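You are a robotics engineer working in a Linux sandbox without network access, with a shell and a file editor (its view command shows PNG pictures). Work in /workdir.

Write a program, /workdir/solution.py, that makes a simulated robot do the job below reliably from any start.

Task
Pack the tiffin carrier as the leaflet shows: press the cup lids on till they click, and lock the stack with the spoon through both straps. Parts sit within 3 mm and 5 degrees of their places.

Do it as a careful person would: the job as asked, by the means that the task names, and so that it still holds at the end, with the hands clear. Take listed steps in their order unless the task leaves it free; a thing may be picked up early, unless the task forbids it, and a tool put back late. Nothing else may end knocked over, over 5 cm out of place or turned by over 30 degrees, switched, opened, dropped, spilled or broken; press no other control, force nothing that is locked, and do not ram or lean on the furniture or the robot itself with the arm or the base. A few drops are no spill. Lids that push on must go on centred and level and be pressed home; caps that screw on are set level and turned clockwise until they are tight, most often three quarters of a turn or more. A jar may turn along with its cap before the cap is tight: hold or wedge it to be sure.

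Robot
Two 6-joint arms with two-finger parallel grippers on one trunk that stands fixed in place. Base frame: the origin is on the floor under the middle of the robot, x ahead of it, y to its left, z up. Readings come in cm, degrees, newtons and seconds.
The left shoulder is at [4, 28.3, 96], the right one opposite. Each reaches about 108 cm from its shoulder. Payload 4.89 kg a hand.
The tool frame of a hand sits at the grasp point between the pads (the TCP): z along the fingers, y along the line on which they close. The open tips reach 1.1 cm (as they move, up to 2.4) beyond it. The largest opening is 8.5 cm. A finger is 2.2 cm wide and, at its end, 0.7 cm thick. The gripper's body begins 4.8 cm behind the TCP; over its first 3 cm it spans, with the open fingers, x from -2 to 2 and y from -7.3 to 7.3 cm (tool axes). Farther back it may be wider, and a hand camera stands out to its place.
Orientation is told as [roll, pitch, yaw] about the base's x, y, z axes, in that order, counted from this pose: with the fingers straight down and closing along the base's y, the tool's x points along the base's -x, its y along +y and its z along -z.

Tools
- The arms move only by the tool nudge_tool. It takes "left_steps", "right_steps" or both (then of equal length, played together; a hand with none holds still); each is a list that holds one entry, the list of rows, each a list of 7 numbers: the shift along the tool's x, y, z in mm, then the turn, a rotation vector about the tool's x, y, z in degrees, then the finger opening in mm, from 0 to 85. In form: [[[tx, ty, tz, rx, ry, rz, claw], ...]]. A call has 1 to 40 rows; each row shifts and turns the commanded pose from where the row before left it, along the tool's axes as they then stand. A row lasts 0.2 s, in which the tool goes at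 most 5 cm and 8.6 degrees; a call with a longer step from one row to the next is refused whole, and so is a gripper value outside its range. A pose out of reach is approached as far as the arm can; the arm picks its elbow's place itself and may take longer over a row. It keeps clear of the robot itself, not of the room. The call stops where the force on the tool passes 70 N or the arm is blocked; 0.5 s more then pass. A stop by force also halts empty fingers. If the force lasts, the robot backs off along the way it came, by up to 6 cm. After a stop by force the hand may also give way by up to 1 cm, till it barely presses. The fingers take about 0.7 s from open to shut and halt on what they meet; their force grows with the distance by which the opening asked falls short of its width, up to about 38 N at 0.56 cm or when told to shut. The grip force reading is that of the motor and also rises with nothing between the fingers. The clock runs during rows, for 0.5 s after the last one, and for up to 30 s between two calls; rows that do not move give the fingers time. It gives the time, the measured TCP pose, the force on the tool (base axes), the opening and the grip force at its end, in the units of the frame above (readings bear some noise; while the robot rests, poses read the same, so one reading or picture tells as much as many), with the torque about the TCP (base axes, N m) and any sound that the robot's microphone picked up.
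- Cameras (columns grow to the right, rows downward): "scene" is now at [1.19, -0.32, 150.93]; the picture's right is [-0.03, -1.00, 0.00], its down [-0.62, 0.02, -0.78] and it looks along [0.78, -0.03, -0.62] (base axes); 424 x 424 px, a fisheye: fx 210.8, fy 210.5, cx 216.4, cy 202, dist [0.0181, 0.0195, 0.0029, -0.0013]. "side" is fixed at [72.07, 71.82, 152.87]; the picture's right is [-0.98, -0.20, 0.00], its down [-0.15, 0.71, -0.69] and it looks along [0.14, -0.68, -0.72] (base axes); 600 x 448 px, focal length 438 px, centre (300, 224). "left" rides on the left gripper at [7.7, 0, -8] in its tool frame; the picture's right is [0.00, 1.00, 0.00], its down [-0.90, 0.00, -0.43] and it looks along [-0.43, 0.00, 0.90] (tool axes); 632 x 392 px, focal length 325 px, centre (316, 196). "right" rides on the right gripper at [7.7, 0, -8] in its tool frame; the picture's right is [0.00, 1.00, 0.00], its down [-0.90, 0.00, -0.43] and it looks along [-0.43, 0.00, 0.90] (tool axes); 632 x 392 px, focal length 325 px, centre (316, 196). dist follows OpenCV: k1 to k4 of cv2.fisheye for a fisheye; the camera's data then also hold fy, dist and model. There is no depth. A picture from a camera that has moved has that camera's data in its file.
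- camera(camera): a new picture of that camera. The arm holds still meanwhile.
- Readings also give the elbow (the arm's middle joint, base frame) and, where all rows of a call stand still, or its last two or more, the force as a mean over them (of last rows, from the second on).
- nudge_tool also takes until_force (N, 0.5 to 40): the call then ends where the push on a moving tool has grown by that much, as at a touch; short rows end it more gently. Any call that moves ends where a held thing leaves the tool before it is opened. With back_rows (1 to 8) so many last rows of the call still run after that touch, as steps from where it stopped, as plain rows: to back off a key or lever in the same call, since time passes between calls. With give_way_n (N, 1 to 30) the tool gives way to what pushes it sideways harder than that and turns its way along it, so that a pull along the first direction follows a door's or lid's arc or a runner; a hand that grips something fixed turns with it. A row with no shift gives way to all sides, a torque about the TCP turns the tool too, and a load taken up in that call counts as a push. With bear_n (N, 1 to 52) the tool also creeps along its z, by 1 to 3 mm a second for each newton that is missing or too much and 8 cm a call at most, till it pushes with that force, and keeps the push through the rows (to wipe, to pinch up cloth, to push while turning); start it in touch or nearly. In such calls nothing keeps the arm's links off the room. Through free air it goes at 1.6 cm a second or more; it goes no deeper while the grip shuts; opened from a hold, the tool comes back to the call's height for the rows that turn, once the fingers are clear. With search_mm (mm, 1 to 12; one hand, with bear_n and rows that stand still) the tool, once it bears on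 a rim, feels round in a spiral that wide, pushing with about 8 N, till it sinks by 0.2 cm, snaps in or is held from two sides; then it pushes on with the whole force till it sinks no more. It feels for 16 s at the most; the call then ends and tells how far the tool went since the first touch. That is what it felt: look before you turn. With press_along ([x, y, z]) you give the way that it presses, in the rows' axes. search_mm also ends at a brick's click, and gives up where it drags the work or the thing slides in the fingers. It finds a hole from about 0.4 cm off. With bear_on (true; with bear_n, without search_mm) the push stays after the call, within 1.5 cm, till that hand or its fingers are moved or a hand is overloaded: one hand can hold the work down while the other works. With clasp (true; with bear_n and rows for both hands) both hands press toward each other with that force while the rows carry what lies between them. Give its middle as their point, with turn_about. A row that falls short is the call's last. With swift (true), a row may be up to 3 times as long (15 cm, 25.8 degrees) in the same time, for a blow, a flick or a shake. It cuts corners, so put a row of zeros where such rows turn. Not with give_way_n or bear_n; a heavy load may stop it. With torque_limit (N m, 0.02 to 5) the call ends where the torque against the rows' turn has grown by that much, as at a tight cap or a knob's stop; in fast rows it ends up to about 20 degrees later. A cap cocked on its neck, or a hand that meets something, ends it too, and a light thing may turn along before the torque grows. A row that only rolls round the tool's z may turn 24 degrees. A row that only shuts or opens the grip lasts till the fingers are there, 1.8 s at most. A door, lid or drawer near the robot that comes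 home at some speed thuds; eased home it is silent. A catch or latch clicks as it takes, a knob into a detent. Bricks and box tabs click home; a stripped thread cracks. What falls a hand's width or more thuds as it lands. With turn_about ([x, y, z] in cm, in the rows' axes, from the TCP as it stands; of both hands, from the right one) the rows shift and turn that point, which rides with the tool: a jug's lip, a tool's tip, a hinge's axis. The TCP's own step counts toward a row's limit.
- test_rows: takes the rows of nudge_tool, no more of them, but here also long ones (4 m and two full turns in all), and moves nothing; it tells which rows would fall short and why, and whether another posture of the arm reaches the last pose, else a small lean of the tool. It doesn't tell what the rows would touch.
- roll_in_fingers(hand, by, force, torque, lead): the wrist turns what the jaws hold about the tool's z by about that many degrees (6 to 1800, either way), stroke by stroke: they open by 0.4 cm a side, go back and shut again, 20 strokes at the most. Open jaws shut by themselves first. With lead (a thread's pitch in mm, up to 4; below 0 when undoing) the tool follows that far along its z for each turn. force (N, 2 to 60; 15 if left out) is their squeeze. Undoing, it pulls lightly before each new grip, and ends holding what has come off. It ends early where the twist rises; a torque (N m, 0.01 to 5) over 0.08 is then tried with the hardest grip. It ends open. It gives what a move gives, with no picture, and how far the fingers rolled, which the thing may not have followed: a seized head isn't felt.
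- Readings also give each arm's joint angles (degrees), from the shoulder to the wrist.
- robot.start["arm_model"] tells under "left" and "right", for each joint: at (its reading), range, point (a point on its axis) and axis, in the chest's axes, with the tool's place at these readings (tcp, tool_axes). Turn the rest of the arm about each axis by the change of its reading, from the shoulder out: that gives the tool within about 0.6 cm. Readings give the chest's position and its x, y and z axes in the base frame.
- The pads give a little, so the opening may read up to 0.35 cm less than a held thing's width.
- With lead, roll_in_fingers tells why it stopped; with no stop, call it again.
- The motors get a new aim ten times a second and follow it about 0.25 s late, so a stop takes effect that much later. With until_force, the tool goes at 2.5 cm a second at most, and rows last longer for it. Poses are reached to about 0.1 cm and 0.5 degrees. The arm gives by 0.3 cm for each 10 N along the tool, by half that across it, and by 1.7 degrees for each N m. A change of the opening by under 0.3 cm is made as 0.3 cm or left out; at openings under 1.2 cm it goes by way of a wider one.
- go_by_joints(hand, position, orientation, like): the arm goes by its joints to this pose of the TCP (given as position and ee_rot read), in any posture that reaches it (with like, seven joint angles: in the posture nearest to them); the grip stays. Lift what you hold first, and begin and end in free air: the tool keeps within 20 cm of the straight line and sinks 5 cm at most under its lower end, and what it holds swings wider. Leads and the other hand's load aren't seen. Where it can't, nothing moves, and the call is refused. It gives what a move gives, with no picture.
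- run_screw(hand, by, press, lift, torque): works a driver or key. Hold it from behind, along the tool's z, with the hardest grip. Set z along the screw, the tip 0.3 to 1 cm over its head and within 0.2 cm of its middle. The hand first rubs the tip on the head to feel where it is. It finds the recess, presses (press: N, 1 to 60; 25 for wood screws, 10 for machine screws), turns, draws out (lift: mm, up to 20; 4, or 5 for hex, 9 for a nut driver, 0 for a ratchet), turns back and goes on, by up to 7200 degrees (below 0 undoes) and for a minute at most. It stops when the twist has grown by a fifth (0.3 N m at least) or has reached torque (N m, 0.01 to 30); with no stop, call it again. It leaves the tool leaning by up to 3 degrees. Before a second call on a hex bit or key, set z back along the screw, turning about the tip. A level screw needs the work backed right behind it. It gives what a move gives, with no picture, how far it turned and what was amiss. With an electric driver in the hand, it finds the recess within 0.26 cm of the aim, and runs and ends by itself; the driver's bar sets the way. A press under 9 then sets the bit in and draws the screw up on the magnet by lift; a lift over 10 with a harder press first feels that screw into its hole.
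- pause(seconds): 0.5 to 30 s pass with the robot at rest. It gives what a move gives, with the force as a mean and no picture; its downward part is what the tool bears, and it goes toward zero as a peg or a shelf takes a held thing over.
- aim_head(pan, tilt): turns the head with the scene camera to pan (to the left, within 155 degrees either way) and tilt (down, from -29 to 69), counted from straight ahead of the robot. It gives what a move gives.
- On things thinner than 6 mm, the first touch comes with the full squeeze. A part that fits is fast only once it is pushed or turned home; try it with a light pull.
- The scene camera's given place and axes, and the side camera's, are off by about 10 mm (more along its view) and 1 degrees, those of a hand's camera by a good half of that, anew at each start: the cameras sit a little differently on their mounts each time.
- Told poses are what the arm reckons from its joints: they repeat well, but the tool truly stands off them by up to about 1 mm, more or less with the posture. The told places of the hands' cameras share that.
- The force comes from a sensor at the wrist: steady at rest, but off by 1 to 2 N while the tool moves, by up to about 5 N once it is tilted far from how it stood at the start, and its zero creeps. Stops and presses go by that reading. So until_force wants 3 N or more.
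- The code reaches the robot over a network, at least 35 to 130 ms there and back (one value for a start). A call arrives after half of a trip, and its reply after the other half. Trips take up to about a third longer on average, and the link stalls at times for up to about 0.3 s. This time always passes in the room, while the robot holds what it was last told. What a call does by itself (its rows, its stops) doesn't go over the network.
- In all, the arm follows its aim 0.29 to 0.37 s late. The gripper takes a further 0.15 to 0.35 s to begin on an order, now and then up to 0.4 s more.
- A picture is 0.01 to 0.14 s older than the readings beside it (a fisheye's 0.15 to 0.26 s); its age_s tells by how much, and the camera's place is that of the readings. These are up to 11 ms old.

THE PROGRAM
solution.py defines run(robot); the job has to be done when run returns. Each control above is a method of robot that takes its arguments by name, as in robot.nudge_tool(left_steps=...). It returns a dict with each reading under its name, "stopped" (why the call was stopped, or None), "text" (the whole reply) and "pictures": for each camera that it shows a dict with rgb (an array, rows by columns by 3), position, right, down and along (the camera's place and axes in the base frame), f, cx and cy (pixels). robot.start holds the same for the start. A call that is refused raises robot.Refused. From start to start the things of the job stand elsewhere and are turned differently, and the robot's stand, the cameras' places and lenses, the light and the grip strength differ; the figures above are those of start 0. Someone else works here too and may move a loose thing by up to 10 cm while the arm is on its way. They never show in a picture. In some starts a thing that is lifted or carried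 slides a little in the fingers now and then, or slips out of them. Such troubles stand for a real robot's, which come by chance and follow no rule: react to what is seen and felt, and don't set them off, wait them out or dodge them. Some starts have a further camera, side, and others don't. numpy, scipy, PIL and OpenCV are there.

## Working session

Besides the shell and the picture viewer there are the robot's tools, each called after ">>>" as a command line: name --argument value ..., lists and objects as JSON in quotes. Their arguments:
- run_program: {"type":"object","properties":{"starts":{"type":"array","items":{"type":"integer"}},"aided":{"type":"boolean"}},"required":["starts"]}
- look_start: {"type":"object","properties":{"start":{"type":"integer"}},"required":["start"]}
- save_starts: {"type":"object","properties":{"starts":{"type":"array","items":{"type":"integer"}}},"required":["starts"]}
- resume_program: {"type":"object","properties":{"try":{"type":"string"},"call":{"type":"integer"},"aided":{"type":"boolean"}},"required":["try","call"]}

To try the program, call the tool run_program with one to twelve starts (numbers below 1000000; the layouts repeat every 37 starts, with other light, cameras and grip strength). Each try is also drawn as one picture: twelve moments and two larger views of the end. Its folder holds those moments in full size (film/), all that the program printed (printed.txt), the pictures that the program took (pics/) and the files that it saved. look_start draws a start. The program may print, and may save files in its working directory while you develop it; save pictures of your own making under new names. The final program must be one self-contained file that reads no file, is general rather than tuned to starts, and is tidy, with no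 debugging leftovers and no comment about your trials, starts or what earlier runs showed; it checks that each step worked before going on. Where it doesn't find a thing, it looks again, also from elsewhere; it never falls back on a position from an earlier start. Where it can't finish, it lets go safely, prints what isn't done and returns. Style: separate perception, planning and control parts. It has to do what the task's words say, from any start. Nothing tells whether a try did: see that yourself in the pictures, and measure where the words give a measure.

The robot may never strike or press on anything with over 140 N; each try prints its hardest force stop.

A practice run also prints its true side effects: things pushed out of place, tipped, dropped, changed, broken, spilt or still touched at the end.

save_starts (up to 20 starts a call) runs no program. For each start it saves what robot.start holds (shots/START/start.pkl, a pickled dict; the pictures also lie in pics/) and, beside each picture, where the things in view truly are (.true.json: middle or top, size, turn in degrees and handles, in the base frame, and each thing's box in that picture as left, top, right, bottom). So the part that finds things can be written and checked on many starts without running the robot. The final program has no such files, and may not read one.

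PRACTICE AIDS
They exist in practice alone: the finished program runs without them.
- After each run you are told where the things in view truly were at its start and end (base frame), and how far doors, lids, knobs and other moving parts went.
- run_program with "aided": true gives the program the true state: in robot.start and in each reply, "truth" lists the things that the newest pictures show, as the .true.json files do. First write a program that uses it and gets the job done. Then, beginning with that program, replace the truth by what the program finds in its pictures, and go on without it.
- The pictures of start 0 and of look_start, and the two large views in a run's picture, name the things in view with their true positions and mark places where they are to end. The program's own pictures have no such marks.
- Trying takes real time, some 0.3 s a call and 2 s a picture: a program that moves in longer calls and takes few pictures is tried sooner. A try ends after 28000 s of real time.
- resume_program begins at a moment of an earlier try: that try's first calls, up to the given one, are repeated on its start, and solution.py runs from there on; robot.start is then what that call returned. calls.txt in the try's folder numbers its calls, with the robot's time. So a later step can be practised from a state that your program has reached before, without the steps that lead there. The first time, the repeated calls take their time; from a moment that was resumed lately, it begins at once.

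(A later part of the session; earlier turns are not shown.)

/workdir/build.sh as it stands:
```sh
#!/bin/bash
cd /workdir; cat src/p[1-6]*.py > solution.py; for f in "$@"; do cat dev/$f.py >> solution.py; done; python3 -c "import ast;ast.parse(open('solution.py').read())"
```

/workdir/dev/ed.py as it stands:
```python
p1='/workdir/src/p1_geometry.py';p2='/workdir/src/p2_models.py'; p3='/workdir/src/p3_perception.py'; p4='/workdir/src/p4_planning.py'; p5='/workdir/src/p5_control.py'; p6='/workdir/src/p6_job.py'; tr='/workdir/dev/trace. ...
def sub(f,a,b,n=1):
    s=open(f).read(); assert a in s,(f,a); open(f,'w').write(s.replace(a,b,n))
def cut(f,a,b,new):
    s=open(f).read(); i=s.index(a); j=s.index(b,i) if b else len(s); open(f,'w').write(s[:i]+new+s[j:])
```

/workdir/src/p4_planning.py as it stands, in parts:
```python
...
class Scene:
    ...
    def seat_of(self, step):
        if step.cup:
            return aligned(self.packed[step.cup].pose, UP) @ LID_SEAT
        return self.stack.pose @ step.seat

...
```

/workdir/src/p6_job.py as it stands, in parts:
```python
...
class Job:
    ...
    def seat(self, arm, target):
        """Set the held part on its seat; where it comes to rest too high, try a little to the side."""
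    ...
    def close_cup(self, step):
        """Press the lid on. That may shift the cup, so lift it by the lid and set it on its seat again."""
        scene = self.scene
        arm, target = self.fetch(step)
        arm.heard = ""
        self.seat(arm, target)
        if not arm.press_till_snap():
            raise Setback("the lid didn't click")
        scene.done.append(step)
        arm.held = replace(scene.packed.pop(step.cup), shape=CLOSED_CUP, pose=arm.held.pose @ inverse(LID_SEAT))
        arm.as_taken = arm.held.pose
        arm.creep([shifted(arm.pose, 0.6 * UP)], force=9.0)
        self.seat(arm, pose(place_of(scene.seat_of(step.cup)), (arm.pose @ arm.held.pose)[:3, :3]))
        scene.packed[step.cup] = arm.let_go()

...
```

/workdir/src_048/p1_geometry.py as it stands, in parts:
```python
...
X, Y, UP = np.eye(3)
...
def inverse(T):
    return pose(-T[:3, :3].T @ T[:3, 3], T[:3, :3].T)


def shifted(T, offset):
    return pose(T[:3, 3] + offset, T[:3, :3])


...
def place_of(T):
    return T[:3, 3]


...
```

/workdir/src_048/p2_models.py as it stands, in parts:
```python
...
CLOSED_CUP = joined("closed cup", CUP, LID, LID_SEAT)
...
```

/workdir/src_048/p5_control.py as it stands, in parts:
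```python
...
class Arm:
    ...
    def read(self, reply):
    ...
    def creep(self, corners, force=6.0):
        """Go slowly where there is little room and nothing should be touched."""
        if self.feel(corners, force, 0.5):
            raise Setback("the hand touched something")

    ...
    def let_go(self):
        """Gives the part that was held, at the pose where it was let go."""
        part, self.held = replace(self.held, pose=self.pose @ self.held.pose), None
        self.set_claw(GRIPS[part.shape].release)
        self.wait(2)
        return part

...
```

```bash
cd /workdir; cut -c1-150 runs/049*/out.txt | grep -v -E "stack [12]"; cut -c1-150 runs/050*/out.txt | grep -v -E "stack [123]|held"
```

```text
[6]    stack 3 stack s0.60 tilt 0.0/0 err [-0.06 -0.09  0.15] yaw 0.1
[6]   SEAT green relish s0.59 off [-0.13  0.17 -0.08] tilt 0.5 yaw 0.0 misfit 0.70 true [0.  0.2 0. ] 0
[6]   SEAT red relish s0.60 off [-0.08 -0.1  -0.05] tilt 0.9 yaw 0.0 misfit 0.45 true [-0.02 -0.05  0.  ] 0
[6]   SEAT yellow relish s0.40 off [0.05 0.11 0.05] tilt 1.9 yaw -0.0 misfit 0.41 true [0.22 0.05 0.  ] 0
[6]   stock
[6] PICK closed cup [79.11  0.25 74.87] left slant 8 merit 0.53 t=8 sim=738
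[13]    follow 2 True closed cup s0.52 tilt 0.1/0 err [ 0.03  0.07 -0.02] raw s0.52 z 74.88 t 0.1
[20]    held closed cup s0.51 tilt 0.1/0 err [ 0.11  0.   -0.1 ] moved [ 0.09  0.01 -0.   -0.   -0.    0.32]
[24]    held closed cup s0.47 tilt 0.3/0 err [ 0.11 -0.07 -0.05] moved [ 0.01 -0.02 -0.    0.   -0.   -0.15]
[27]    lowered -0.07 miss [ 0.01 -0.01 -0.07] F [-0.3 -0.2  0.5] w 1.36
[38]    stack 3 stack s0.56 tilt 0.0/0 err [0.03 0.03 0.25] yaw 0.3
[38]   SEAT red relish s0.59 off [-0.07 -0.08  0.08] tilt 0.4 yaw -0.0 misfit 0.36 true [-0.02 -0.05  0.  ] 0
[38]   SEAT yellow relish s0.38 off [-0.03  0.2   0.53] tilt 2.1 yaw 0.0 misfit 1.24 true [ 0.22 -0.05  0.  ] 0
[38]   SEAT green relish s0.55 off [-0.11 -0.06  0.08] tilt 0.3 yaw -0.0 misfit 0.42 true [ 0.  -0.1  0. ] 0
[38]   stock
[38] PICK cup [74.59 -2.43 75.48] right slant 8 merit 0.14 t=50 sim=825
[45]    follow 1 False cup s0.36 tilt 2.0/0 err [0.22 0.15 0.59] raw s0.23 z 75.48 t 2.1
Setback: the cup isn't where it was.
[53]    stack 3 stack s0.60 tilt 0.0/0 err [-0.05 -0.08  0.17] yaw 0.1
[53]   SEAT red relish s0.61 off [-0.05 -0.11 -0.02] tilt 0.4 yaw 0.0 misfit 0.40 true [-0.02 -0.05  0.  ] 0
[53]   SEAT yellow relish s0.35 off [0.06 0.37 0.09] tilt 4.4 yaw 0.0 misfit 1.26 true [ 0.22 -0.05  0.  ] 0
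[53]   SEAT green relish s0.60 off [-0.1  -0.1  -0.03] tilt 0.4 yaw 0.0 misfit 0.47 true [ 0.  -0.1  0. ] 0
[53] look over [74.52 -2.05 82.96] []
[63]    follow 5 False lid s0.63 tilt 0.0 at [ 79.32 -13.17  75.6 ] raw s0.60 z 74.92 t 0.4
[63]    now missing ['lid'] deep tin s0.60 tilt 0.0/0 err [0.08 0.12 0.  ]
[63] look over [79.23  0.27 74.88] ['lid']
[76]    now missing ['lid'] deep tin s0.60 tilt 0.0/0 err [0.08 0.12 0.  ]
[76] PICK lid [74.78 -2.14 77.98] right slant 14 merit 0.37 t=90 sim=910
[83]    follow 2 True lid s0.57 tilt 15.5/19 err [0.06 0.17 0.16] raw s0.57 z 77.96 t 15.5
[92]    held lid s0.52 tilt 0.2/3 err [-0.02 -0.06  0.07] moved [ 0.05 -0.04  0.    0.   -0.    0.19]
[95]    lowered 0.19 miss [ 0.   -0.03  0.19] F [ 0.  -0.2 -0.7] w 1.36
Setback: the lid had dropped into the carrier.
[106]    stack 3 stack s0.59 tilt 0.0/0 err [-0.06 -0.08  0.15] yaw 0.1
[106]   SEAT red relish s0.58 off [-0.07 -0.13 -0.04] tilt 0.9 yaw 0.0 misfit 0.49 true [-0.02 -0.05  0.  ] 0
[106]   SEAT yellow relish s0.79 off [ 0.25 -0.11  0.01] tilt 1.0 yaw -0.0 misfit 0.89 true [ 0.32 -0.05  0.  ] 0
[106]   SEAT green relish s0.63 off [-0.11 -0.1  -0.04] tilt 0.4 yaw 0.0 misfit 0.50 true [ 0.  -0.1  0. ] 0
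[106] look over [87.97 -6.65 86.62] []
[116]    now missing [] lid s0.67 tilt 0.0/0 err [-0.05 -0.03  0.  ]
[116]   stock
[116] PICK cup [74.18 -2.82 74.96] left slant 14 merit -0.04 t=146 sim=1000
[123]    follow 2 True cup s0.79 tilt 0.9/0 err [-0.02  0.14  0.1 ] raw s0.79 z 75.00 t 0.9
[130]    held cup s0.49 tilt 0.2/0 err [0.04 0.14 0.05] moved [ 0.02  0.01 -0.    0.   -0.    0.02]
[134]    held cup s0.53 tilt 0.2/1 err [-0.02  0.09  0.02] moved [ 0.02 -0.   -0.   -0.   -0.   -0.01]
[137]    lowered 0.05 miss [ 0.04 -0.01  0.05] F [-0.4 -0.3  0.6] w 4.71
[148]    stack 3 stack s0.56 tilt 0.0/0 err [0.03 0.02 0.23] yaw 0.3
[148]   SEAT red relish s0.62 off [-0.06 -0.08  0.05] tilt 0.3 yaw -0.0 misfit 0.34 true [-0.02 -0.05  0.  ] 0
[148]   SEAT green relish s0.58 off [-0.13 -0.04  0.06] tilt 0.8 yaw 0.0 misfit 0.44 true [ 0.  -0.1  0. ] 0
[148]   SEAT yellow relish s0.74 off [-0.07  0.1   0.08] tilt 0.5 yaw -0.0 misfit 0.39 true [0.02 0.05 0.  ] 0
[148]   stock
[148] PICK lid [88.85 -4.93 74.  ] right slant 8 merit 0.71 t=187 sim=1102
[155]    follow 2 True lid s0.70 tilt 0.0/0 err [-0.03 -0.03  0.  ] raw s0.70 z 74.02 t 0.1
[163]    held lid s0.61 tilt 0.1/0 err [-0.04 -0.04  0.05] moved [ 0.02  0.01  0.   -0.    0.   -0.08]
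[167]    held lid s0.65 tilt 0.1/0 err [-0.13 -0.02  0.05] moved [-0.   -0.   -0.   -0.    0.   -0.02]
[170]    lowered 0.03 miss [0.07 0.01 0.03] F [0.4 0.3 1.6] w 1.4
[171]    REPLY stopped in row 34 (right hand): the force on the tool changed by as much as was asked; the commanded pose now lies on the row's li snap
[174]    lowered -0.33 miss [ 0.06  0.03 -0.33] F [-0.33 -0.38  1.94] w 1.4
[185]    stack 3 stack s0.59 tilt 0.0/0 err [-0.05 -0.08  0.14] yaw 0.1
[185]   SEAT red relish s0.62 off [-0.09 -0.13 -0.07] tilt 1.1 yaw 0.0 misfit 0.54 true [-0.02 -0.05  0.  ] 0
[185]   SEAT green relish s0.64 off [-0.12 -0.08 -0.08] tilt 0.4 yaw 0.0 misfit 0.49 true [ 0.  -0.1  0. ] 0
[185]   SEAT yellow relish s0.63 off [ 0.01  0.06 -0.05] tilt 0.8 yaw 0.0 misfit 0.21 true [0.02 0.15 0.  ] 0
[185]   stock
[185]   stock
Stopped: dev stop. Not done: second deep tin, divider, dumpling 1, dumpling 2, dumpling 3, flatbread tin, cover, handle, spoon
[188] END t=224 cpu=48 sim=1205
[6]   SEAT divider s0.54 off [ 0.03 -0.07  0.04] tilt 1.0 yaw 0.2 misfit 0.27 true [ 0.06 -0.    0.  ] 0
[6]   stock
[6] PICK dumpling [ 64.6  -53.11  75.6 ] right slant 12 merit 0.37 t=8 sim=1044
[9]    follow 1 False dumpling s0.61 tilt 0.0 at [ 64.6  -53.11  75.6 ] raw s0.12 z 75.60 t 0.0
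Setback: the dumpling isn't where it was.
[16]   SEAT divider s0.52 off [ 0.03 -0.07  0.02] tilt 1.2 yaw 0.4 misfit 0.27 true [ 0.06 -0.    0.  ] 0
[16] look over [ 63.06 -52.59  87.88] ['dumpling']
[27]    now missing ['dumpling'] flatbread tin s0.60 tilt 16.7/16 err [ 0.09 -0.41  0.07]
[27] look over [ 78.24 -11.96  74.  ] ['dumpling']
[37]    now missing ['dumpling'] flatbread tin s0.60 tilt 16.7/16 err [ 0.09 -0.41  0.07]
[37]   stock
[37] PICK dumpling [ 72.63 -53.93  75.6 ] right slant 12 merit 0.40 t=37 sim=1103
[42]    follow 2 True dumpling s0.59 tilt 0.0/0 err [-0.04 -0.02 -0.  ] raw s0.59 z 75.58 t 0.0
[59]    lowered -0.04 miss [ 0.    0.03 -0.04] F [1.03 0.28 0.08] w 3.72
[69]   SEAT divider s0.54 off [ 0.04 -0.07  0.03] tilt 1.2 yaw 0.3 misfit 0.26 true [ 0.06 -0.    0.  ] 0
[69]   SEAT dumpling 1 s0.48 off [ 0.03 -0.11 -0.  ] tilt 0.0 yaw 0.0 misfit 0.37 true [ 0.04 -0.05 -0.1 ] 0
[69]   SEAT dumpling 2 s0.52 off [ 0.06 -0.04  0.  ] tilt 0.0 yaw 0.0 misfit 0.24 true [ 0.06 -0.05 -0.1 ] 0
[69]   stock
[69] PICK dumpling [ 79.5  -33.67  75.6 ] right slant 3 merit 0.31 t=73 sim=1177
[74]    follow 2 True dumpling s0.59 tilt 0.0/0 err [ 0.   -0.07 -0.  ] raw s0.58 z 75.60 t 0.0
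[90]    lowered -0.00 miss [ 0.07 -0.02 -0.  ] F [ 0.57 -0.45 -0.41] w 3.72
[100]   SEAT divider s0.50 off [ 0.   -0.06  0.1 ] tilt 1.0 yaw 0.6 misfit 0.36 true [ 0.06 -0.    0.  ] 0
[100]   SEAT dumpling 1 s0.50 off [ 0.03 -0.08  0.  ] tilt 0.0 yaw 0.0 misfit 0.30 true [ 0.04 -0.05 -0.1 ] 0
[100]   SEAT dumpling 2 s0.49 off [ 0.09 -0.03  0.  ] tilt 0.0 yaw 0.0 misfit 0.31 true [ 0.06 -0.05 -0.1 ] 0
[100]   SEAT dumpling 3 s0.63 off [ 0.05  0.08 -0.  ] tilt 0.0 yaw 0.0 misfit 0.31 true [ 0.1  0.1 -0.1] 0
[100]   stock
[100]   stock
[100] PICK flatbread tin [87.39 33.09 75.57] left slant 0 merit 1.68 t=102 sim=1248
[107]    follow 2 True flatbread tin s0.52 tilt 16.9/16 err [ 0.13 -0.2  -0.18] raw s0.52 z 75.32 t 16.9
[121]    lowered 0.19 miss [-0.01 -0.06  0.19] F [-1.1 -0.9  0.3] w 0.43
[132]   SEAT flatbread tin s0.65 off [ 0.04 -0.02  0.15] tilt 0.3 yaw 0.0 misfit 0.36 true [ 0.1 -0.   0. ] 0
[132]   stock
Stopped: dev stop. Not done: flatbread tin, cover, handle, spoon
[135] END t=133 cpu=16 sim=1324
```

```bash
cd /workdir; cat > /tmp/e.py <<'E'
exec(open('/workdir/dev/ed.py').read())
cut(p6,'''        arm.held = replace(scene.packed.pop(step.cup)''','''        scene.packed[step.cup] = arm.let_go()''','''        seat = scene.seat_of(step.cup)
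        arm.as_taken = inverse(arm.pose) @ shifted(seat, (place_of(arm.pose @ arm.held.pose) - place_of(seat)) * (X + Y))
        arm.held = replace(scene.packed.pop(step.cup), shape=CLOSED_CUP, pose=arm.as_taken)
        arm.creep([shifted(arm.pose, 0.6 * UP)], force=9.0)
        self.seat(arm, seat)
''')
E
python3 /tmp/e.py; ./build.sh trace
```

```text
(no output)
```

>>> run_program --starts '[100,101,102,103,104,105,106,107,108,109,110,111]' --aided true

```text
start 100: the program ran to its end; ended at 1487 s after 626 calls; force stops 0; side effects: none; picture: runs/051_start100/film.png
truly, at the start (base frame, cm): tiffin frame middle [85.3, 2.0, 83.2], turned 97.0 degrees; deep tiffin tin middle [74.6, 22.1, 78.6], turned -142.0 degrees; tiffin cover middle [70.0, 42.9, 76.6], turned 53.0 degrees; flatbread tin middle [95.3, 47.4, 77.3], turned 135.0 degrees; relish cup middle [70.0, -17.8, 77.1], turned 73.0 degrees; tiffin divider middle [91.8, -45.3, 77.4], turned 158.0 degrees; fried dumpling middle [89.0, -7.9, 75.9], turned -62.0 degrees; relish cup middle [69.9, -24.3, 77.1], turned 87.0 degrees; deep tiffin tin middle [91.8, 24.0, 78.6], turned 87.0 degrees; fried dumpling middle [84.9, -23.7, 77.4], turned 127.0 degrees; tiffin handle middle [91.5, -22.8, 79.1], turned -93.0 degrees; relish cup middle [72.0, -42.4, 77.1], turned -162.0 degrees; fried dumpling middle [78.1, -33.7, 77.4], turned 60.0 degrees; locking spoon middle [97.1, -26.6, 76.7], turned -93.0 degrees; relish cup lid middle [78.0, -17.0, 76.7], turned 87.0 degrees; relish cup lid middle [77.6, -24.8, 76.7], turned 87.0 degrees
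truly, at the end (base frame, cm): tiffin frame middle [74.9, 1.6, 83.2], turned 90.0 degrees; deep tiffin tin middle [74.8, 1.6, 77.4], turned 145.0 degrees; tiffin cover middle [74.8, 1.5, 89.5], turned 50.0 degrees; flatbread tin middle [74.8, 1.5, 87.2], turned 11.0 degrees; relish cup middle [77.9, 1.5, 76.4], turned 26.0 degrees; tiffin divider middle [76.2, 1.4, 82.2], turned -90.0 degrees; relish cup middle [73.3, 4.3, 76.4], turned 22.0 degrees; deep tiffin tin middle [74.8, 1.5, 82.9], turned 85.0 degrees; fried dumpling middle [76.5, 4.2, 82.2], turned 178.0 degrees; tiffin handle middle [74.9, 1.7, 93.3], turned -91.0 degrees; relish cup middle [73.2, -1.1, 76.4], turned -82.0 degrees; fried dumpling middle [76.4, -1.4, 82.2], turned 1.0 degrees; locking spoon middle [74.8, -0.7, 90.9], turned -90.0 degrees; relish cup lid middle [73.2, -1.1, 78.6], turned 147.0 degrees; relish cup lid middle [73.3, 4.3, 78.6], turned 4.0 degrees; relish cup lid middle [77.9, 1.5, 78.6], turned 12.0 degrees
The carrier is packed and locked.

start 101: the program ran to its end; ended at 1525 s after 634 calls; force stops 0; side effects: none; picture: runs/051_start101/film.png
truly, at the start (base frame, cm): tiffin frame middle [80.0, -2.9, 83.2], turned -8.0 degrees; deep tiffin tin middle [73.9, 18.6, 78.6], turned 54.0 degrees; tiffin cover middle [71.0, 46.5, 76.5], turned 110.0 degrees; flatbread tin middle [92.5, 41.8, 77.4], turned -175.0 degrees; relish cup middle [70.1, -17.7, 77.1], turned 90.0 degrees; tiffin divider middle [88.8, -37.5, 77.4], turned 0.0 degrees; fried dumpling middle [85.0, -17.2, 77.4], turned 90.0 degrees; relish cup middle [70.1, -25.5, 77.1], turned 90.0 degrees; deep tiffin tin middle [92.5, 25.7, 78.6], turned 98.0 degrees; fried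 dumpling middle [85.0, -24.0, 77.4], turned 130.0 degrees; tiffin handle middle [91.6, -22.7, 79.1], turned -90.0 degrees; relish cup middle [71.6, -33.7, 77.1], turned -79.0 degrees; fried dumpling middle [85.0, -30.8, 77.4], turned 170.0 degrees; locking spoon middle [97.4, -26.1, 76.7], turned -90.0 degrees; relish cup lid middle [77.8, -17.7, 76.7], turned 90.0 degrees; relish cup lid middle [77.8, -25.5, 76.7], turned 90.0 degrees
truly, at the end (base frame, cm): tiffin frame middle [74.8, 0.6, 83.2], turned 89.0 degrees; deep tiffin tin middle [74.8, 0.5, 77.4], turned -7.0 degrees; tiffin cover middle [74.9, 0.4, 89.5], turned 48.0 degrees; flatbread tin middle [74.9, 0.4, 87.2], turned 173.0 degrees; relish cup middle [77.9, 0.5, 76.4], turned 65.0 degrees; tiffin divider middle [74.1, 1.6, 82.2], turned 29.0 degrees; fried dumpling middle [76.5, -2.3, 82.2], turned -11.0 degrees; relish cup middle [73.2, 3.2, 76.4], turned 23.0 degrees; deep tiffin tin middle [74.9, 0.5, 82.9], turned 96.0 degrees; fried dumpling middle [76.5, 3.2, 82.2], turned -139.0 degrees; tiffin handle middle [74.8, 0.6, 93.3], turned -91.0 degrees; relish cup middle [73.2, -2.1, 76.4], turned -5.0 degrees; fried dumpling middle [71.6, 0.5, 82.2], turned 169.0 degrees; locking spoon middle [74.8, -1.7, 90.9], turned -91.0 degrees; relish cup lid middle [73.2, 3.2, 78.6], turned 152.0 degrees; relish cup lid middle [73.2, -2.1, 78.6], turned 166.0 degrees
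The carrier is packed and locked.

start 102: the program ran to its end; ended at 1598 s after 669 calls; force stops 0; side effects: none; picture: runs/051_start102/film.png
truly, at the start (base frame, cm): tiffin frame middle [78.2, -16.4, 83.2], turned -171.0 degrees; deep tiffin tin middle [71.9, 5.9, 78.6], turned 152.0 degrees; tiffin cover middle [73.2, 30.7, 76.6], turned 102.0 degrees; flatbread tin middle [91.2, 22.4, 77.4], turned -101.0 degrees; relish cup middle [73.8, -29.3, 76.5], turned 12.0 degrees; tiffin divider middle [94.8, -58.9, 77.4], turned 170.0 degrees; fried dumpling middle [76.9, -56.4, 77.4], turned -24.0 degrees; relish cup middle [69.7, -41.4, 77.1], turned 91.0 degrees; deep tiffin tin middle [90.8, 4.8, 78.6], turned -94.0 degrees; fried dumpling middle [84.6, -39.6, 77.4], turned 131.0 degrees; tiffin handle middle [91.1, -38.1, 79.1], turned -89.0 degrees; relish cup middle [69.9, -49.2, 77.1], turned 91.0 degrees; fried dumpling middle [84.7, -46.4, 77.4], turned 171.0 degrees; locking spoon middle [97.0, -41.5, 76.7], turned -89.0 degrees; relish cup lid middle [82.4, -31.3, 76.7], turned 27.0 degrees; relish cup lid middle [77.4, -41.3, 76.7], turned 91.0 degrees
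truly, at the end (base frame, cm): tiffin frame middle [74.9, -13.7, 83.2], turned -91.0 degrees; deep tiffin tin middle [74.9, -13.7, 77.4], turned 61.0 degrees; tiffin cover middle [74.9, -13.8, 89.5], turned 121.0 degrees; flatbread tin middle [74.9, -13.8, 87.2], turned -92.0 degrees; relish cup middle [78.0, -13.8, 76.4], turned -29.0 degrees; tiffin divider middle [76.3, -13.7, 82.2], turned -90.0 degrees; fried dumpling middle [76.5, -16.8, 82.2], turned -64.0 degrees; relish cup middle [73.3, -11.1, 76.4], turned 57.0 degrees; deep tiffin tin middle [74.9, -13.8, 82.9], turned -85.0 degrees; fried dumpling middle [76.5, -10.9, 82.2], turned -136.0 degrees; tiffin handle middle [74.8, -13.8, 93.3], turned 89.0 degrees; relish cup middle [73.3, -16.4, 76.4], turned 167.0 degrees; fried dumpling middle [71.7, -13.7, 82.2], turned -178.0 degrees; locking spoon middle [74.8, -16.0, 90.9], turned -91.0 degrees; relish cup lid middle [73.3, -11.1, 78.6], turned -47.0 degrees; relish cup lid middle [78.0, -13.8, 78.6], turned 138.0 degrees
Setback: the cup had to be put where it can be gripped.
The carrier is packed and locked.

start 103: the program ran to its end; ended at 1644 s after 686 calls; force stops 0; side effects: none; picture: runs/051_start103/film.png
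truly, at the start (base frame, cm): tiffin frame middle [78.6, -1.2, 83.2], turned -67.0 degrees; deep tiffin tin middle [73.8, 22.6, 78.6], turned 172.0 degrees; tiffin cover middle [70.5, 43.2, 76.6], turned 150.0 degrees; flatbread tin middle [95.0, 47.4, 77.2], turned 64.0 degrees; relish cup middle [70.4, -15.0, 77.1], turned -39.0 degrees; tiffin divider middle [87.2, -42.7, 77.4], turned 70.0 degrees; fried dumpling middle [85.9, -16.0, 77.4], turned 90.0 degrees; relish cup middle [71.0, -24.3, 77.1], turned 90.0 degrees; deep tiffin tin middle [94.3, 25.3, 78.6], turned 96.0 degrees; fried dumpling middle [96.7, -39.4, 77.4], turned -175.0 degrees; tiffin handle middle [92.5, -21.5, 79.1], turned -90.0 degrees; relish cup middle [70.1, -36.2, 77.1], turned 123.0 degrees; fried dumpling middle [85.9, -29.6, 77.4], turned 170.0 degrees; locking spoon middle [98.3, -25.0, 76.7], turned -90.0 degrees; relish cup lid middle [78.7, -16.5, 76.7], turned 90.0 degrees; relish cup lid middle [78.7, -24.3, 76.7], turned 90.0 degrees
truly, at the end (base frame, cm): tiffin frame middle [75.6, 1.6, 83.2], turned -90.0 degrees; deep tiffin tin middle [75.6, 1.6, 77.4], turned 103.0 degrees; tiffin cover middle [75.5, 1.6, 89.5], turned 150.0 degrees; flatbread tin middle [75.6, 1.6, 87.2], turned -65.0 degrees; relish cup middle [78.7, 1.6, 76.4], turned -56.0 degrees; tiffin divider middle [74.9, 0.4, 82.2], turned 149.0 degrees; fried dumpling middle [77.2, -1.3, 82.2], turned 21.0 degrees; relish cup middle [73.9, 4.3, 76.4], turned 25.0 degrees; deep tiffin tin middle [75.6, 1.6, 82.9], turned 85.0 degrees; fried dumpling middle [72.3, 1.7, 82.2], turned -105.0 degrees; tiffin handle middle [75.6, 1.7, 93.3], turned -91.0 degrees; relish cup middle [73.9, -1.1, 76.4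], turned -161.0 degrees; fried dumpling middle [77.3, 4.5, 82.2], turned -130.0 degrees; locking spoon middle [75.5, -0.6, 90.9], turned -91.0 degrees; relish cup lid middle [78.7, 1.6, 78.6], turned 113.0 degrees; relish cup lid middle [73.9, 4.3, 78.6], turned 16.0 degrees
Setback: the dumpling had to be put where it can be gripped.
The carrier is packed and locked.

start 104: the program ran to its end; ended at 1957 s after 917 calls; force stops 0; side effects: none; picture: runs/051_start104/film.png
truly, at the start (base frame, cm): tiffin frame middle [89.5, 3.0, 83.2], turned 92.0 degrees; deep tiffin tin middle [70.3, 16.7, 78.6], turned -30.0 degrees; tiffin cover middle [74.3, 39.9, 76.6], turned 22.0 degrees; flatbread tin middle [93.9, 45.3, 77.4], turned 122.0 degrees; relish cup middle [69.6, -15.8, 77.1], turned 92.0 degrees; tiffin divider middle [89.0, -34.9, 77.4], turned 2.0 degrees; fried dumpling middle [85.3, -21.2, 77.4], turned 30.0 degrees; relish cup middle [69.9, -23.6, 77.1], turned 92.0 degrees; deep tiffin tin middle [94.1, 24.7, 78.6], turned 4.0 degrees; fried dumpling middle [78.1, -40.9, 77.4], turned -121.0 degrees; tiffin handle middle [91.3, -20.0, 79.1], turned -88.0 degrees; relish cup middle [70.2, -30.0, 77.1], turned -174.0 degrees; fried dumpling middle [85.0, -28.3, 77.4], turned 172.0 degrees; locking spoon middle [97.2, -23.3, 76.7], turned -88.0 degrees; relish cup lid middle [79.4, -13.1, 76.7], turned 166.0 degrees; relish cup lid middle [77.6, -23.3, 76.7], turned 92.0 degrees
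truly, at the end (base frame, cm): tiffin frame middle [82.4, -2.5, 83.2], turned 95.0 degrees; deep tiffin tin middle [82.4, -2.6, 77.4], turned -127.0 degrees; tiffin cover middle [74.3, 39.9, 76.6], turned 22.0 degrees; flatbread tin middle [93.9, 45.3, 77.4], turned 122.0 degrees; relish cup middle [85.4, -2.5, 76.4], turned 83.0 degrees; tiffin divider middle [89.0, -34.9, 77.4], turned 2.0 degrees; fried dumpling middle [85.3, -21.2, 77.4], turned 30.0 degrees; relish cup middle [80.6, -0.1, 76.4], turned -24.0 degrees; deep tiffin tin middle [94.1, 24.7, 78.6], turned 4.0 degrees; fried dumpling middle [78.1, -40.9, 77.4], turned -121.0 degrees; tiffin handle middle [91.3, -20.0, 79.1], turned -88.0 degrees; relish cup middle [74.4, -36.7, 77.1], turned 179.0 degrees; fried dumpling middle [85.0, -28.3, 77.4], turned 172.0 degrees; locking spoon middle [97.2, -23.3, 76.7], turned -88.0 degrees; relish cup lid middle [79.4, -13.1, 76.7], turned 166.0 degrees; relish cup lid middle [77.6, -23.3, 76.7], turned 92.0 degrees
ed.
Setback: the cup had to be put where it can be gripped.
Setback: the cup had to be put where it can be gripped.
Setback: the cup had to be put where it can be gripped.
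Setback: the cup had to be put where it can be gripped.
Setback: the cup had to be put where it can be gripped.
Setback: the cup had to be put where it can be gripped.
Stopped: too many tries have failed. Not done: green relish, red relish, yellow relish, lid of the green relish, lid of the red relish, lid of the yellow relish, second deep tin, divider, dumpling 1, dumpling 2, dumpling 3, flatbread tin, cover, handle, spoon

start 105: the program ran to its end; ended at 1467 s after 613 calls; force stops 0; side effects: none; picture: runs/051_start105/film.png
truly, at the start (base frame, cm): tiffin frame middle [84.5, 2.1, 83.2], turned 143.0 degrees; deep tiffin tin middle [74.9, 22.3, 78.6], turned 148.0 degrees; tiffin cover middle [76.9, 43.9, 76.6], turned -116.0 degrees; flatbread tin middle [99.3, 40.4, 77.4], turned 6.0 degrees; relish cup middle [78.6, -23.6, 77.1], turned -7.0 degrees; tiffin divider middle [91.1, -41.4, 77.4], turned -87.0 degrees; fried dumpling middle [85.9, -14.3, 77.4], turned 90.0 degrees; relish cup middle [70.8, -19.3, 77.1], turned 11.0 degrees; deep tiffin tin middle [92.1, 24.4, 78.6], turned 87.0 degrees; fried dumpling middle [79.2, -15.5, 77.4], turned 129.0 degrees; tiffin handle middle [92.5, -19.8, 79.1], turned -90.0 degrees; relish cup middle [71.0, -30.4, 77.1], turned 90.0 degrees; fried dumpling middle [86.1, -22.3, 77.4], turned -155.0 degrees; locking spoon middle [98.3, -23.2, 76.7], turned -90.0 degrees; relish cup lid middle [74.4, -41.1, 76.7], turned 87.0 degrees; relish cup lid middle [77.3, -34.8, 76.7], turned 180.0 degrees
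truly, at the end (base frame, cm): tiffin frame middle [75.5, 2.8, 83.2], turned 90.0 degrees; deep tiffin tin middle [75.4, 2.8, 77.4], turned 90.0 degrees; tiffin cover middle [75.5, 2.9, 89.5], turned -164.0 degrees; flatbread tin middle [75.4, 2.9, 87.2], turned -112.0 degrees; relish cup middle [78.5, 2.8, 76.4], turned -14.0 degrees; tiffin divider middle [76.9, 2.8, 82.2], turned -90.0 degrees; fried dumpling middle [77.2, 5.8, 82.2], turned 138.0 degrees; relish cup middle [73.8, 5.5, 76.4], turned -55.0 degrees; deep tiffin tin middle [75.4, 2.9, 82.9], turned 88.0 degrees; fried dumpling middle [77.1, 0.0, 82.2], turned 58.0 degrees; tiffin handle middle [75.5, 2.8, 93.3], turned -90.0 degrees; relish cup middle [74.0, 0.1, 76.4], turned 164.0 degrees; fried dumpling middle [72.1, 2.8, 82.2], turned -156.0 degrees; locking spoon middle [75.5, 0.6, 90.9], turned -90.0 degrees; relish cup lid middle [78.5, 2.8, 78.6], turned 29.0 degrees; relish cup lid middle [73.8, 5.5, 78.6], turned 117.0 degrees
The carrier is packed and locked.

start 106: the program ran to its end; ended at 1512 s after 658 calls; force stops 0; side effects: none; picture: runs/051_start106/film.png
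truly, at the start (base frame, cm): tiffin frame middle [77.2, -6.5, 83.2], turned -99.0 degrees; deep tiffin tin middle [69.6, 11.3, 78.6], turned 155.0 degrees; tiffin cover middle [72.3, 26.8, 76.6], turned 86.0 degrees; flatbread tin middle [88.6, 31.3, 77.4], turned 35.0 degrees; relish cup middle [72.9, -42.8, 77.1], turned 75.0 degrees; tiffin divider middle [83.5, -47.7, 77.4], turned -3.0 degrees; fried dumpling middle [80.7, -27.2, 77.4], turned 87.0 degrees; relish cup middle [65.4, -34.8, 77.1], turned 87.0 degrees; deep tiffin tin middle [86.1, 12.0, 78.6], turned -3.0 degrees; fried dumpling middle [80.4, -34.0, 77.4], turned 127.0 degrees; tiffin handle middle [87.0, -33.0, 79.1], turned -93.0 degrees; relish cup middle [65.0, -42.6, 77.1], turned 87.0 degrees; fried dumpling middle [80.0, -40.8, 77.4], turned 167.0 degrees; locking spoon middle [92.6, -36.8, 76.7], turned -93.0 degrees; relish cup lid middle [72.7, -53.6, 76.7], turned -20.0 degrees; relish cup lid middle [73.1, -35.1, 76.7], turned 87.0 degrees
truly, at the end (base frame, cm): tiffin frame middle [70.3, -10.6, 83.2], turned -92.0 degrees; deep tiffin tin middle [70.4, -10.6, 77.4], turned 97.0 degrees; tiffin cover middle [70.2, -10.7, 89.5], turned 18.0 degrees; flatbread tin middle [70.2, -10.7, 87.2], turned -23.0 degrees; relish cup middle [73.4, -10.7, 76.4], turned 82.0 degrees; tiffin divider middle [69.6, -9.4, 82.2], turned 29.0 degrees; fried dumpling middle [67.0, -10.5, 82.2], turned 86.0 degrees; relish cup middle [68.8, -8.0, 76.4], turned 7.0 degrees; deep tiffin tin middle [70.3, -10.6, 82.9], turned -31.0 degrees; fried dumpling middle [72.1, -7.7, 82.2], turned 157.0 degrees; tiffin handle middle [70.3, -10.6, 93.3], turned 89.0 degrees; relish cup middle [68.7, -13.3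, 76.4], turned 161.0 degrees; fried dumpling middle [71.9, -13.5, 82.2], turned 145.0 degrees; locking spoon middle [70.4, -13.0, 90.9], turned -91.0 degrees; relish cup lid middle [68.8, -8.0, 78.6], turned 0.0 degrees; relish cup lid middle [68.7, -13.3, 78.6], turned 153.0 degrees
Setback: the spoon slipped out of the fingers.
The carrier is packed and locked.

start 107: the program ran to its end; ended at 1543 s after 652 calls; force stops 0; side effects: none; picture: runs/051_start107/film.png
truly, at the start (base frame, cm): tiffin frame middle [81.9, 3.5, 83.2], turned 103.0 degrees; deep tiffin tin middle [76.1, 24.4, 78.6], turned 86.0 degrees; tiffin cover middle [71.0, 41.0, 76.6], turned 132.0 degrees; flatbread tin middle [90.6, 40.2, 77.4], turned -34.0 degrees; relish cup middle [71.0, -16.5, 77.1], turned 90.0 degrees; tiffin divider middle [89.7, -36.3, 77.4], turned 0.0 degrees; fried dumpling middle [80.5, -49.4, 75.9], turned -115.0 degrees; relish cup middle [86.4, -22.7, 77.1], turned 15.0 degrees; deep tiffin tin middle [91.2, 21.5, 78.6], turned 88.0 degrees; fried dumpling middle [70.7, -40.4, 77.4], turned -158.0 degrees; tiffin handle middle [92.5, -21.5, 79.1], turned -90.0 degrees; relish cup middle [71.0, -32.1, 77.1], turned 90.0 degrees; fried dumpling middle [85.9, -29.6, 77.4], turned 170.0 degrees; locking spoon middle [98.3, -24.9, 76.7], turned -90.0 degrees; relish cup lid middle [78.7, -16.5, 76.7], turned 90.0 degrees; relish cup lid middle [78.7, -24.3, 76.7], turned 90.0 degrees
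truly, at the end (base frame, cm): tiffin frame middle [75.2, 0.3, 83.2], turned 91.0 degrees; deep tiffin tin middle [75.3, 0.2, 77.4], turned 20.0 degrees; tiffin cover middle [75.2, 0.3, 89.5], turned 46.0 degrees; flatbread tin middle [75.2, 0.3, 87.2], turned -60.0 degrees; relish cup middle [78.4, 0.3, 76.4], turned 81.0 degrees; tiffin divider middle [74.5, 1.4, 82.2], turned 32.0 degrees; fried dumpling middle [76.8, 3.0, 82.3], turned -36.0 degrees; relish cup middle [73.7, 2.9, 76.4], turned 75.0 degrees; deep tiffin tin middle [75.2, 0.2, 82.9], turned 83.0 degrees; fried dumpling middle [77.0, -2.6, 82.2], turned 154.0 degrees; tiffin handle middle [75.3, 0.4, 93.3], turned -89.0 degrees; relish cup middle [73.9, -2.4, 76.4], turned 167.0 degrees; fried dumpling middle [72.0, 0.2, 82.2], turned 170.0 degrees; locking spoon middle [75.4, -2.0, 90.9], turned -89.0 degrees; relish cup lid middle [73.7, 2.9, 78.6], turned 9.0 degrees; relish cup lid middle [78.4, 0.3, 78.6], turned 91.0 degrees
The carrier is packed and locked.

start 108: the program ran to its end; ended at 1648 s after 724 calls; force stops 0; side effects: none; picture: runs/051_start108/film.png
truly, at the start (base frame, cm): tiffin frame middle [78.6, -5.2, 83.2], turned -1.0 degrees; deep tiffin tin middle [66.0, 11.6, 78.6], turned -104.0 degrees; tiffin cover middle [66.6, 38.0, 76.6], turned -105.0 degrees; flatbread tin middle [89.7, 38.2, 77.4], turned 3.0 degrees; relish cup middle [65.1, -20.3, 77.1], turned 92.0 degrees; tiffin divider middle [84.3, -44.4, 77.4], turned -6.0 degrees; fried dumpling middle [73.4, -35.6, 77.4], turned -111.0 degrees; relish cup middle [65.4, -28.1, 77.1], turned 92.0 degrees; deep tiffin tin middle [85.2, 20.0, 78.6], turned -133.0 degrees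; fried dumpling middle [80.2, -26.0, 77.4], turned 132.0 degrees; tiffin handle middle [86.7, -24.5, 79.1], turned -88.0 degrees; relish cup middle [65.7, -35.9, 77.1], turned 92.0 degrees; fried dumpling middle [80.5, -32.8, 77.4], turned 172.0 degrees; locking spoon middle [92.7, -27.7, 76.7], turned -88.0 degrees; relish cup lid middle [72.8, -20.0, 76.7], turned 92.0 degrees; relish cup lid middle [73.1, -27.8, 76.7], turned 92.0 degrees
truly, at the end (base frame, cm): tiffin frame middle [70.4, -5.7, 83.2], turned -91.0 degrees; deep tiffin tin middle [70.4, -5.7, 77.4], turned -166.0 degrees; tiffin cover middle [70.4, -5.7, 89.5], turned -146.0 degrees; flatbread tin middle [70.3, -5.7, 87.2], turned -41.0 degrees; relish cup middle [73.6, -5.9, 76.4], turned 65.0 degrees; tiffin divider middle [69.6, -4.6, 82.2], turned 30.0 degrees; fried dumpling middle [72.0, -8.5, 82.2], turned -164.0 degrees; relish cup middle [69.0, -3.1, 76.4], turned 14.0 degrees; deep tiffin tin middle [70.4, -5.7, 82.9], turned 175.0 degrees; fried dumpling middle [72.0, -2.9, 82.2], turned -138.0 degrees; tiffin handle middle [70.4, -5.6, 93.3], turned -91.0 degrees; relish cup middle [68.8, -8.3, 76.4], turned 161.0 degrees; fried dumpling middle [67.0, -5.6, 82.2], turned 170.0 degrees; locking spoon middle [70.4, -7.9, 90.9], turned -91.0 degrees; relish cup lid middle [69.0, -3.1, 78.6], turned 22.0 degrees; relish cup lid middle [68.8, -8.3, 78.6], turned 161.0 degrees
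Setback: the flatbread tin slipped out of the fingers.
Setback: the spoon slipped out of the fingers.
The carrier is packed and locked.

start 109: the program ran to its end; ended at 1066 s after 471 calls; force stops 0; side effects: none; picture: runs/051_start109/film.png
truly, at the start (base frame, cm): tiffin frame middle [86.7, -12.8, 83.2], turned 163.0 degrees; deep tiffin tin middle [65.3, 5.9, 78.6], turned 33.0 degrees; tiffin cover middle [67.7, 32.9, 76.4], turned -174.0 degrees; flatbread tin middle [87.3, 33.5, 77.3], turned 171.0 degrees; relish cup middle [64.6, -29.4, 77.1], turned 90.0 degrees; tiffin divider middle [83.4, -49.1, 77.4], turned 0.0 degrees; fried dumpling middle [79.5, -33.6, 77.4], turned -54.0 degrees; relish cup middle [64.6, -37.2, 77.1], turned 90.0 degrees; deep tiffin tin middle [82.8, 11.8, 78.6], turned 4.0 degrees; fried dumpling middle [64.7, -53.0, 77.4], turned -156.0 degrees; tiffin handle middle [86.1, -34.3, 79.1], turned -90.0 degrees; relish cup middle [64.7, -45.0, 77.1], turned 90.0 degrees; fried dumpling middle [72.7, -53.9, 77.4], turned -51.0 degrees; locking spoon middle [91.9, -37.7, 76.7], turned -90.0 degrees; relish cup lid middle [72.3, -29.4, 76.7], turned 90.0 degrees; relish cup lid middle [72.3, -37.2, 76.7], turned 90.0 degrees
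truly, at the end (base frame, cm): tiffin frame middle [86.1, -14.6, 83.2], turned 67.0 degrees; deep tiffin tin middle [86.0, -14.6, 77.4], turned -43.0 degrees; tiffin cover middle [67.7, 32.9, 76.4], turned -174.0 degrees; flatbread tin middle [87.3, 33.5, 77.3], turned 171.0 degrees; relish cup middle [88.8, -15.6, 76.4], turned 46.0 degrees; tiffin divider middle [83.4, -49.1, 77.4], turned 0.0 degrees; fried dumpling middle [79.5, -33.6, 77.4], turned -54.0 degrees; relish cup middle [85.6, -11.3, 76.4], turned 35.0 degrees; deep tiffin tin middle [86.3, -14.6, 83.2], turned -69.0 degrees; fried dumpling middle [64.7, -53.0, 77.4], turned -156.0 degrees; tiffin handle middle [86.1, -34.3, 79.1], turned -90.0 degrees; relish cup middle [83.6, -16.2, 76.4], turned 141.0 degrees; fried dumpling middle [72.7, -53.9, 77.4], turned -51.0 degrees; locking spoon middle [91.9, -37.7, 76.7], turned -90.0 degrees; relish cup lid middle [88.8, -15.6, 78.6], turned 113.0 degrees; relish cup lid middle [85.6, -11.3, 78.6], turned 7.0 degrees
Setback: the carrier isn't where it was.
Setback: the carrier can't be found.
Setback: the carrier can't be found.
Setback: the carrier can't be found.
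Setback: the carrier can't be found.
Setback: the carrier can't be found.
Setback: the carrier can't be found.
Setback: the carrier can't be found.
Setback: the carrier can't be found.
Setback: the carrier can't be found.
Setback: the carrier can't be found.
Stopped: too many tries have failed. Not done: second deep tin, divider, dumpling 1, dumpling 2, dumpling 3, flatbread tin, cover, handle, spoon

start 110: the program ran to its end; ended at 1499 s after 630 calls; force stops 0; side effects: none; picture: runs/051_start110/film.png
truly, at the start (base frame, cm): tiffin frame middle [92.2, -15.6, 83.2], turned -15.0 degrees; deep tiffin tin middle [69.6, 0.5, 78.4], turned -104.0 degrees; tiffin cover middle [69.9, 26.4, 76.6], turned 63.0 degrees; flatbread tin middle [97.0, 25.0, 77.4], turned -6.0 degrees; relish cup middle [71.0, -31.5, 77.1], turned 90.0 degrees; tiffin divider middle [90.1, -59.3, 77.2], turned 21.0 degrees; fried dumpling middle [83.5, -17.6, 75.8], turned 0.0 degrees; relish cup middle [71.0, -39.3, 77.1], turned 90.0 degrees; deep tiffin tin middle [94.7, -0.1, 78.3], turned -180.0 degrees; fried dumpling middle [77.6, -38.3, 77.4], turned 101.0 degrees; tiffin handle middle [92.5, -36.5, 79.1], turned -90.0 degrees; relish cup middle [85.8, -33.1, 77.1], turned -2.0 degrees; fried dumpling middle [85.9, -44.6, 77.4], turned 170.0 degrees; locking spoon middle [98.3, -40.0, 76.7], turned -90.0 degrees; relish cup lid middle [78.4, -46.0, 76.7], turned 2.0 degrees; relish cup lid middle [69.9, -57.0, 76.7], turned -83.0 degrees
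truly, at the end (base frame, cm): tiffin frame middle [75.5, -12.3, 83.2], turned -90.0 degrees; deep tiffin tin middle [75.5, -12.3, 77.4], turned -178.0 degrees; tiffin cover middle [75.5, -12.3, 89.5], turned 56.0 degrees; flatbread tin middle [75.4, -12.3, 87.2], turned -31.0 degrees; relish cup middle [78.7, -12.3, 76.4], turned 114.0 degrees; tiffin divider middle [74.8, -11.1, 82.2], turned 30.0 degrees; fried dumpling middle [77.2, -9.4, 82.2], turned -80.0 degrees; relish cup middle [74.0, -9.6, 76.4], turned 39.0 degrees; deep tiffin tin middle [75.5, -12.3, 82.9], turned -175.0 degrees; fried dumpling middle [77.1, -15.2, 82.2], turned 50.0 degrees; tiffin handle middle [75.5, -12.4, 93.3], turned 89.0 degrees; relish cup middle [74.0, -14.9, 76.4], turned 113.0 degrees; fried dumpling middle [72.3, -12.3, 82.2], turned 180.0 degrees; locking spoon middle [75.6, -14.6, 90.9], turned -91.0 degrees; relish cup lid middle [74.0, -9.6, 78.6], turned -57.0 degrees; relish cup lid middle [78.7, -12.3, 78.6], turned -99.0 degrees
The carrier is packed and locked.

start 111: the program ran to its end; ended at 1610 s after 684 calls; force stops 0; side effects: none; picture: runs/051_start111/film.png
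truly, at the start (base frame, cm): tiffin frame middle [86.4, -4.1, 83.2], turned 8.0 degrees; deep tiffin tin middle [80.3, 12.1, 78.6], turned -97.0 degrees; tiffin cover middle [81.2, 34.8, 76.6], turned -106.0 degrees; flatbread tin middle [98.2, 36.1, 77.4], turned -106.0 degrees; relish cup middle [76.0, -21.5, 77.1], turned 90.0 degrees; tiffin divider middle [94.4, -46.2, 77.4], turned 101.0 degrees; fried dumpling middle [90.9, -21.0, 77.4], turned 90.0 degrees; relish cup middle [76.0, -29.3, 77.1], turned 90.0 degrees; deep tiffin tin middle [97.1, 16.7, 78.6], turned 88.0 degrees; fried dumpling middle [87.6, -28.4, 77.4], turned -155.0 degrees; tiffin handle middle [97.5, -26.5, 79.1], turned -90.0 degrees; relish cup middle [76.0, -37.1, 77.1], turned 90.0 degrees; fried dumpling middle [90.9, -34.6, 77.4], turned 170.0 degrees; locking spoon middle [103.3, -30.0, 76.7], turned -90.0 degrees; relish cup lid middle [83.7, -21.5, 76.7], turned 90.0 degrees; relish cup lid middle [80.6, -46.3, 76.7], turned -54.0 degrees
truly, at the end (base frame, cm): tiffin frame middle [80.9, -5.0, 83.2], turned 91.0 degrees; deep tiffin tin middle [81.0, -5.1, 77.4], turned -174.0 degrees; tiffin cover middle [81.0, -4.9, 89.5], turned -81.0 degrees; flatbread tin middle [81.1, -5.0, 87.2], turned -142.0 degrees; relish cup middle [84.0, -4.9, 76.4], turned 85.0 degrees; tiffin divider middle [80.4, -6.4, 82.2], turned 152.0 degrees; fried dumpling middle [82.5, -2.1, 82.2], turned 141.0 degrees; relish cup middle [79.5, -2.3, 76.4], turned 10.0 degrees; deep tiffin tin middle [81.0, -5.1, 82.9], turned 101.0 degrees; fried dumpling middle [82.6, -7.8, 82.2], turned 146.0 degrees; tiffin handle middle [80.9, -4.9, 93.3], turned -89.0 degrees; relish cup middle [79.5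, -7.7, 76.4], turned 167.0 degrees; fried dumpling middle [77.6, -5.1, 82.2], turned 170.0 degrees; locking spoon middle [81.1, -7.2, 90.9], turned -89.0 degrees; relish cup lid middle [79.5, -2.3, 78.6], turned 39.0 degrees; relish cup lid middle [84.0, -4.9, 78.6], turned -88.0 degrees
Setback: the hand touched something.
Setback: the hand touched something.
The carrier is packed and locked.
```

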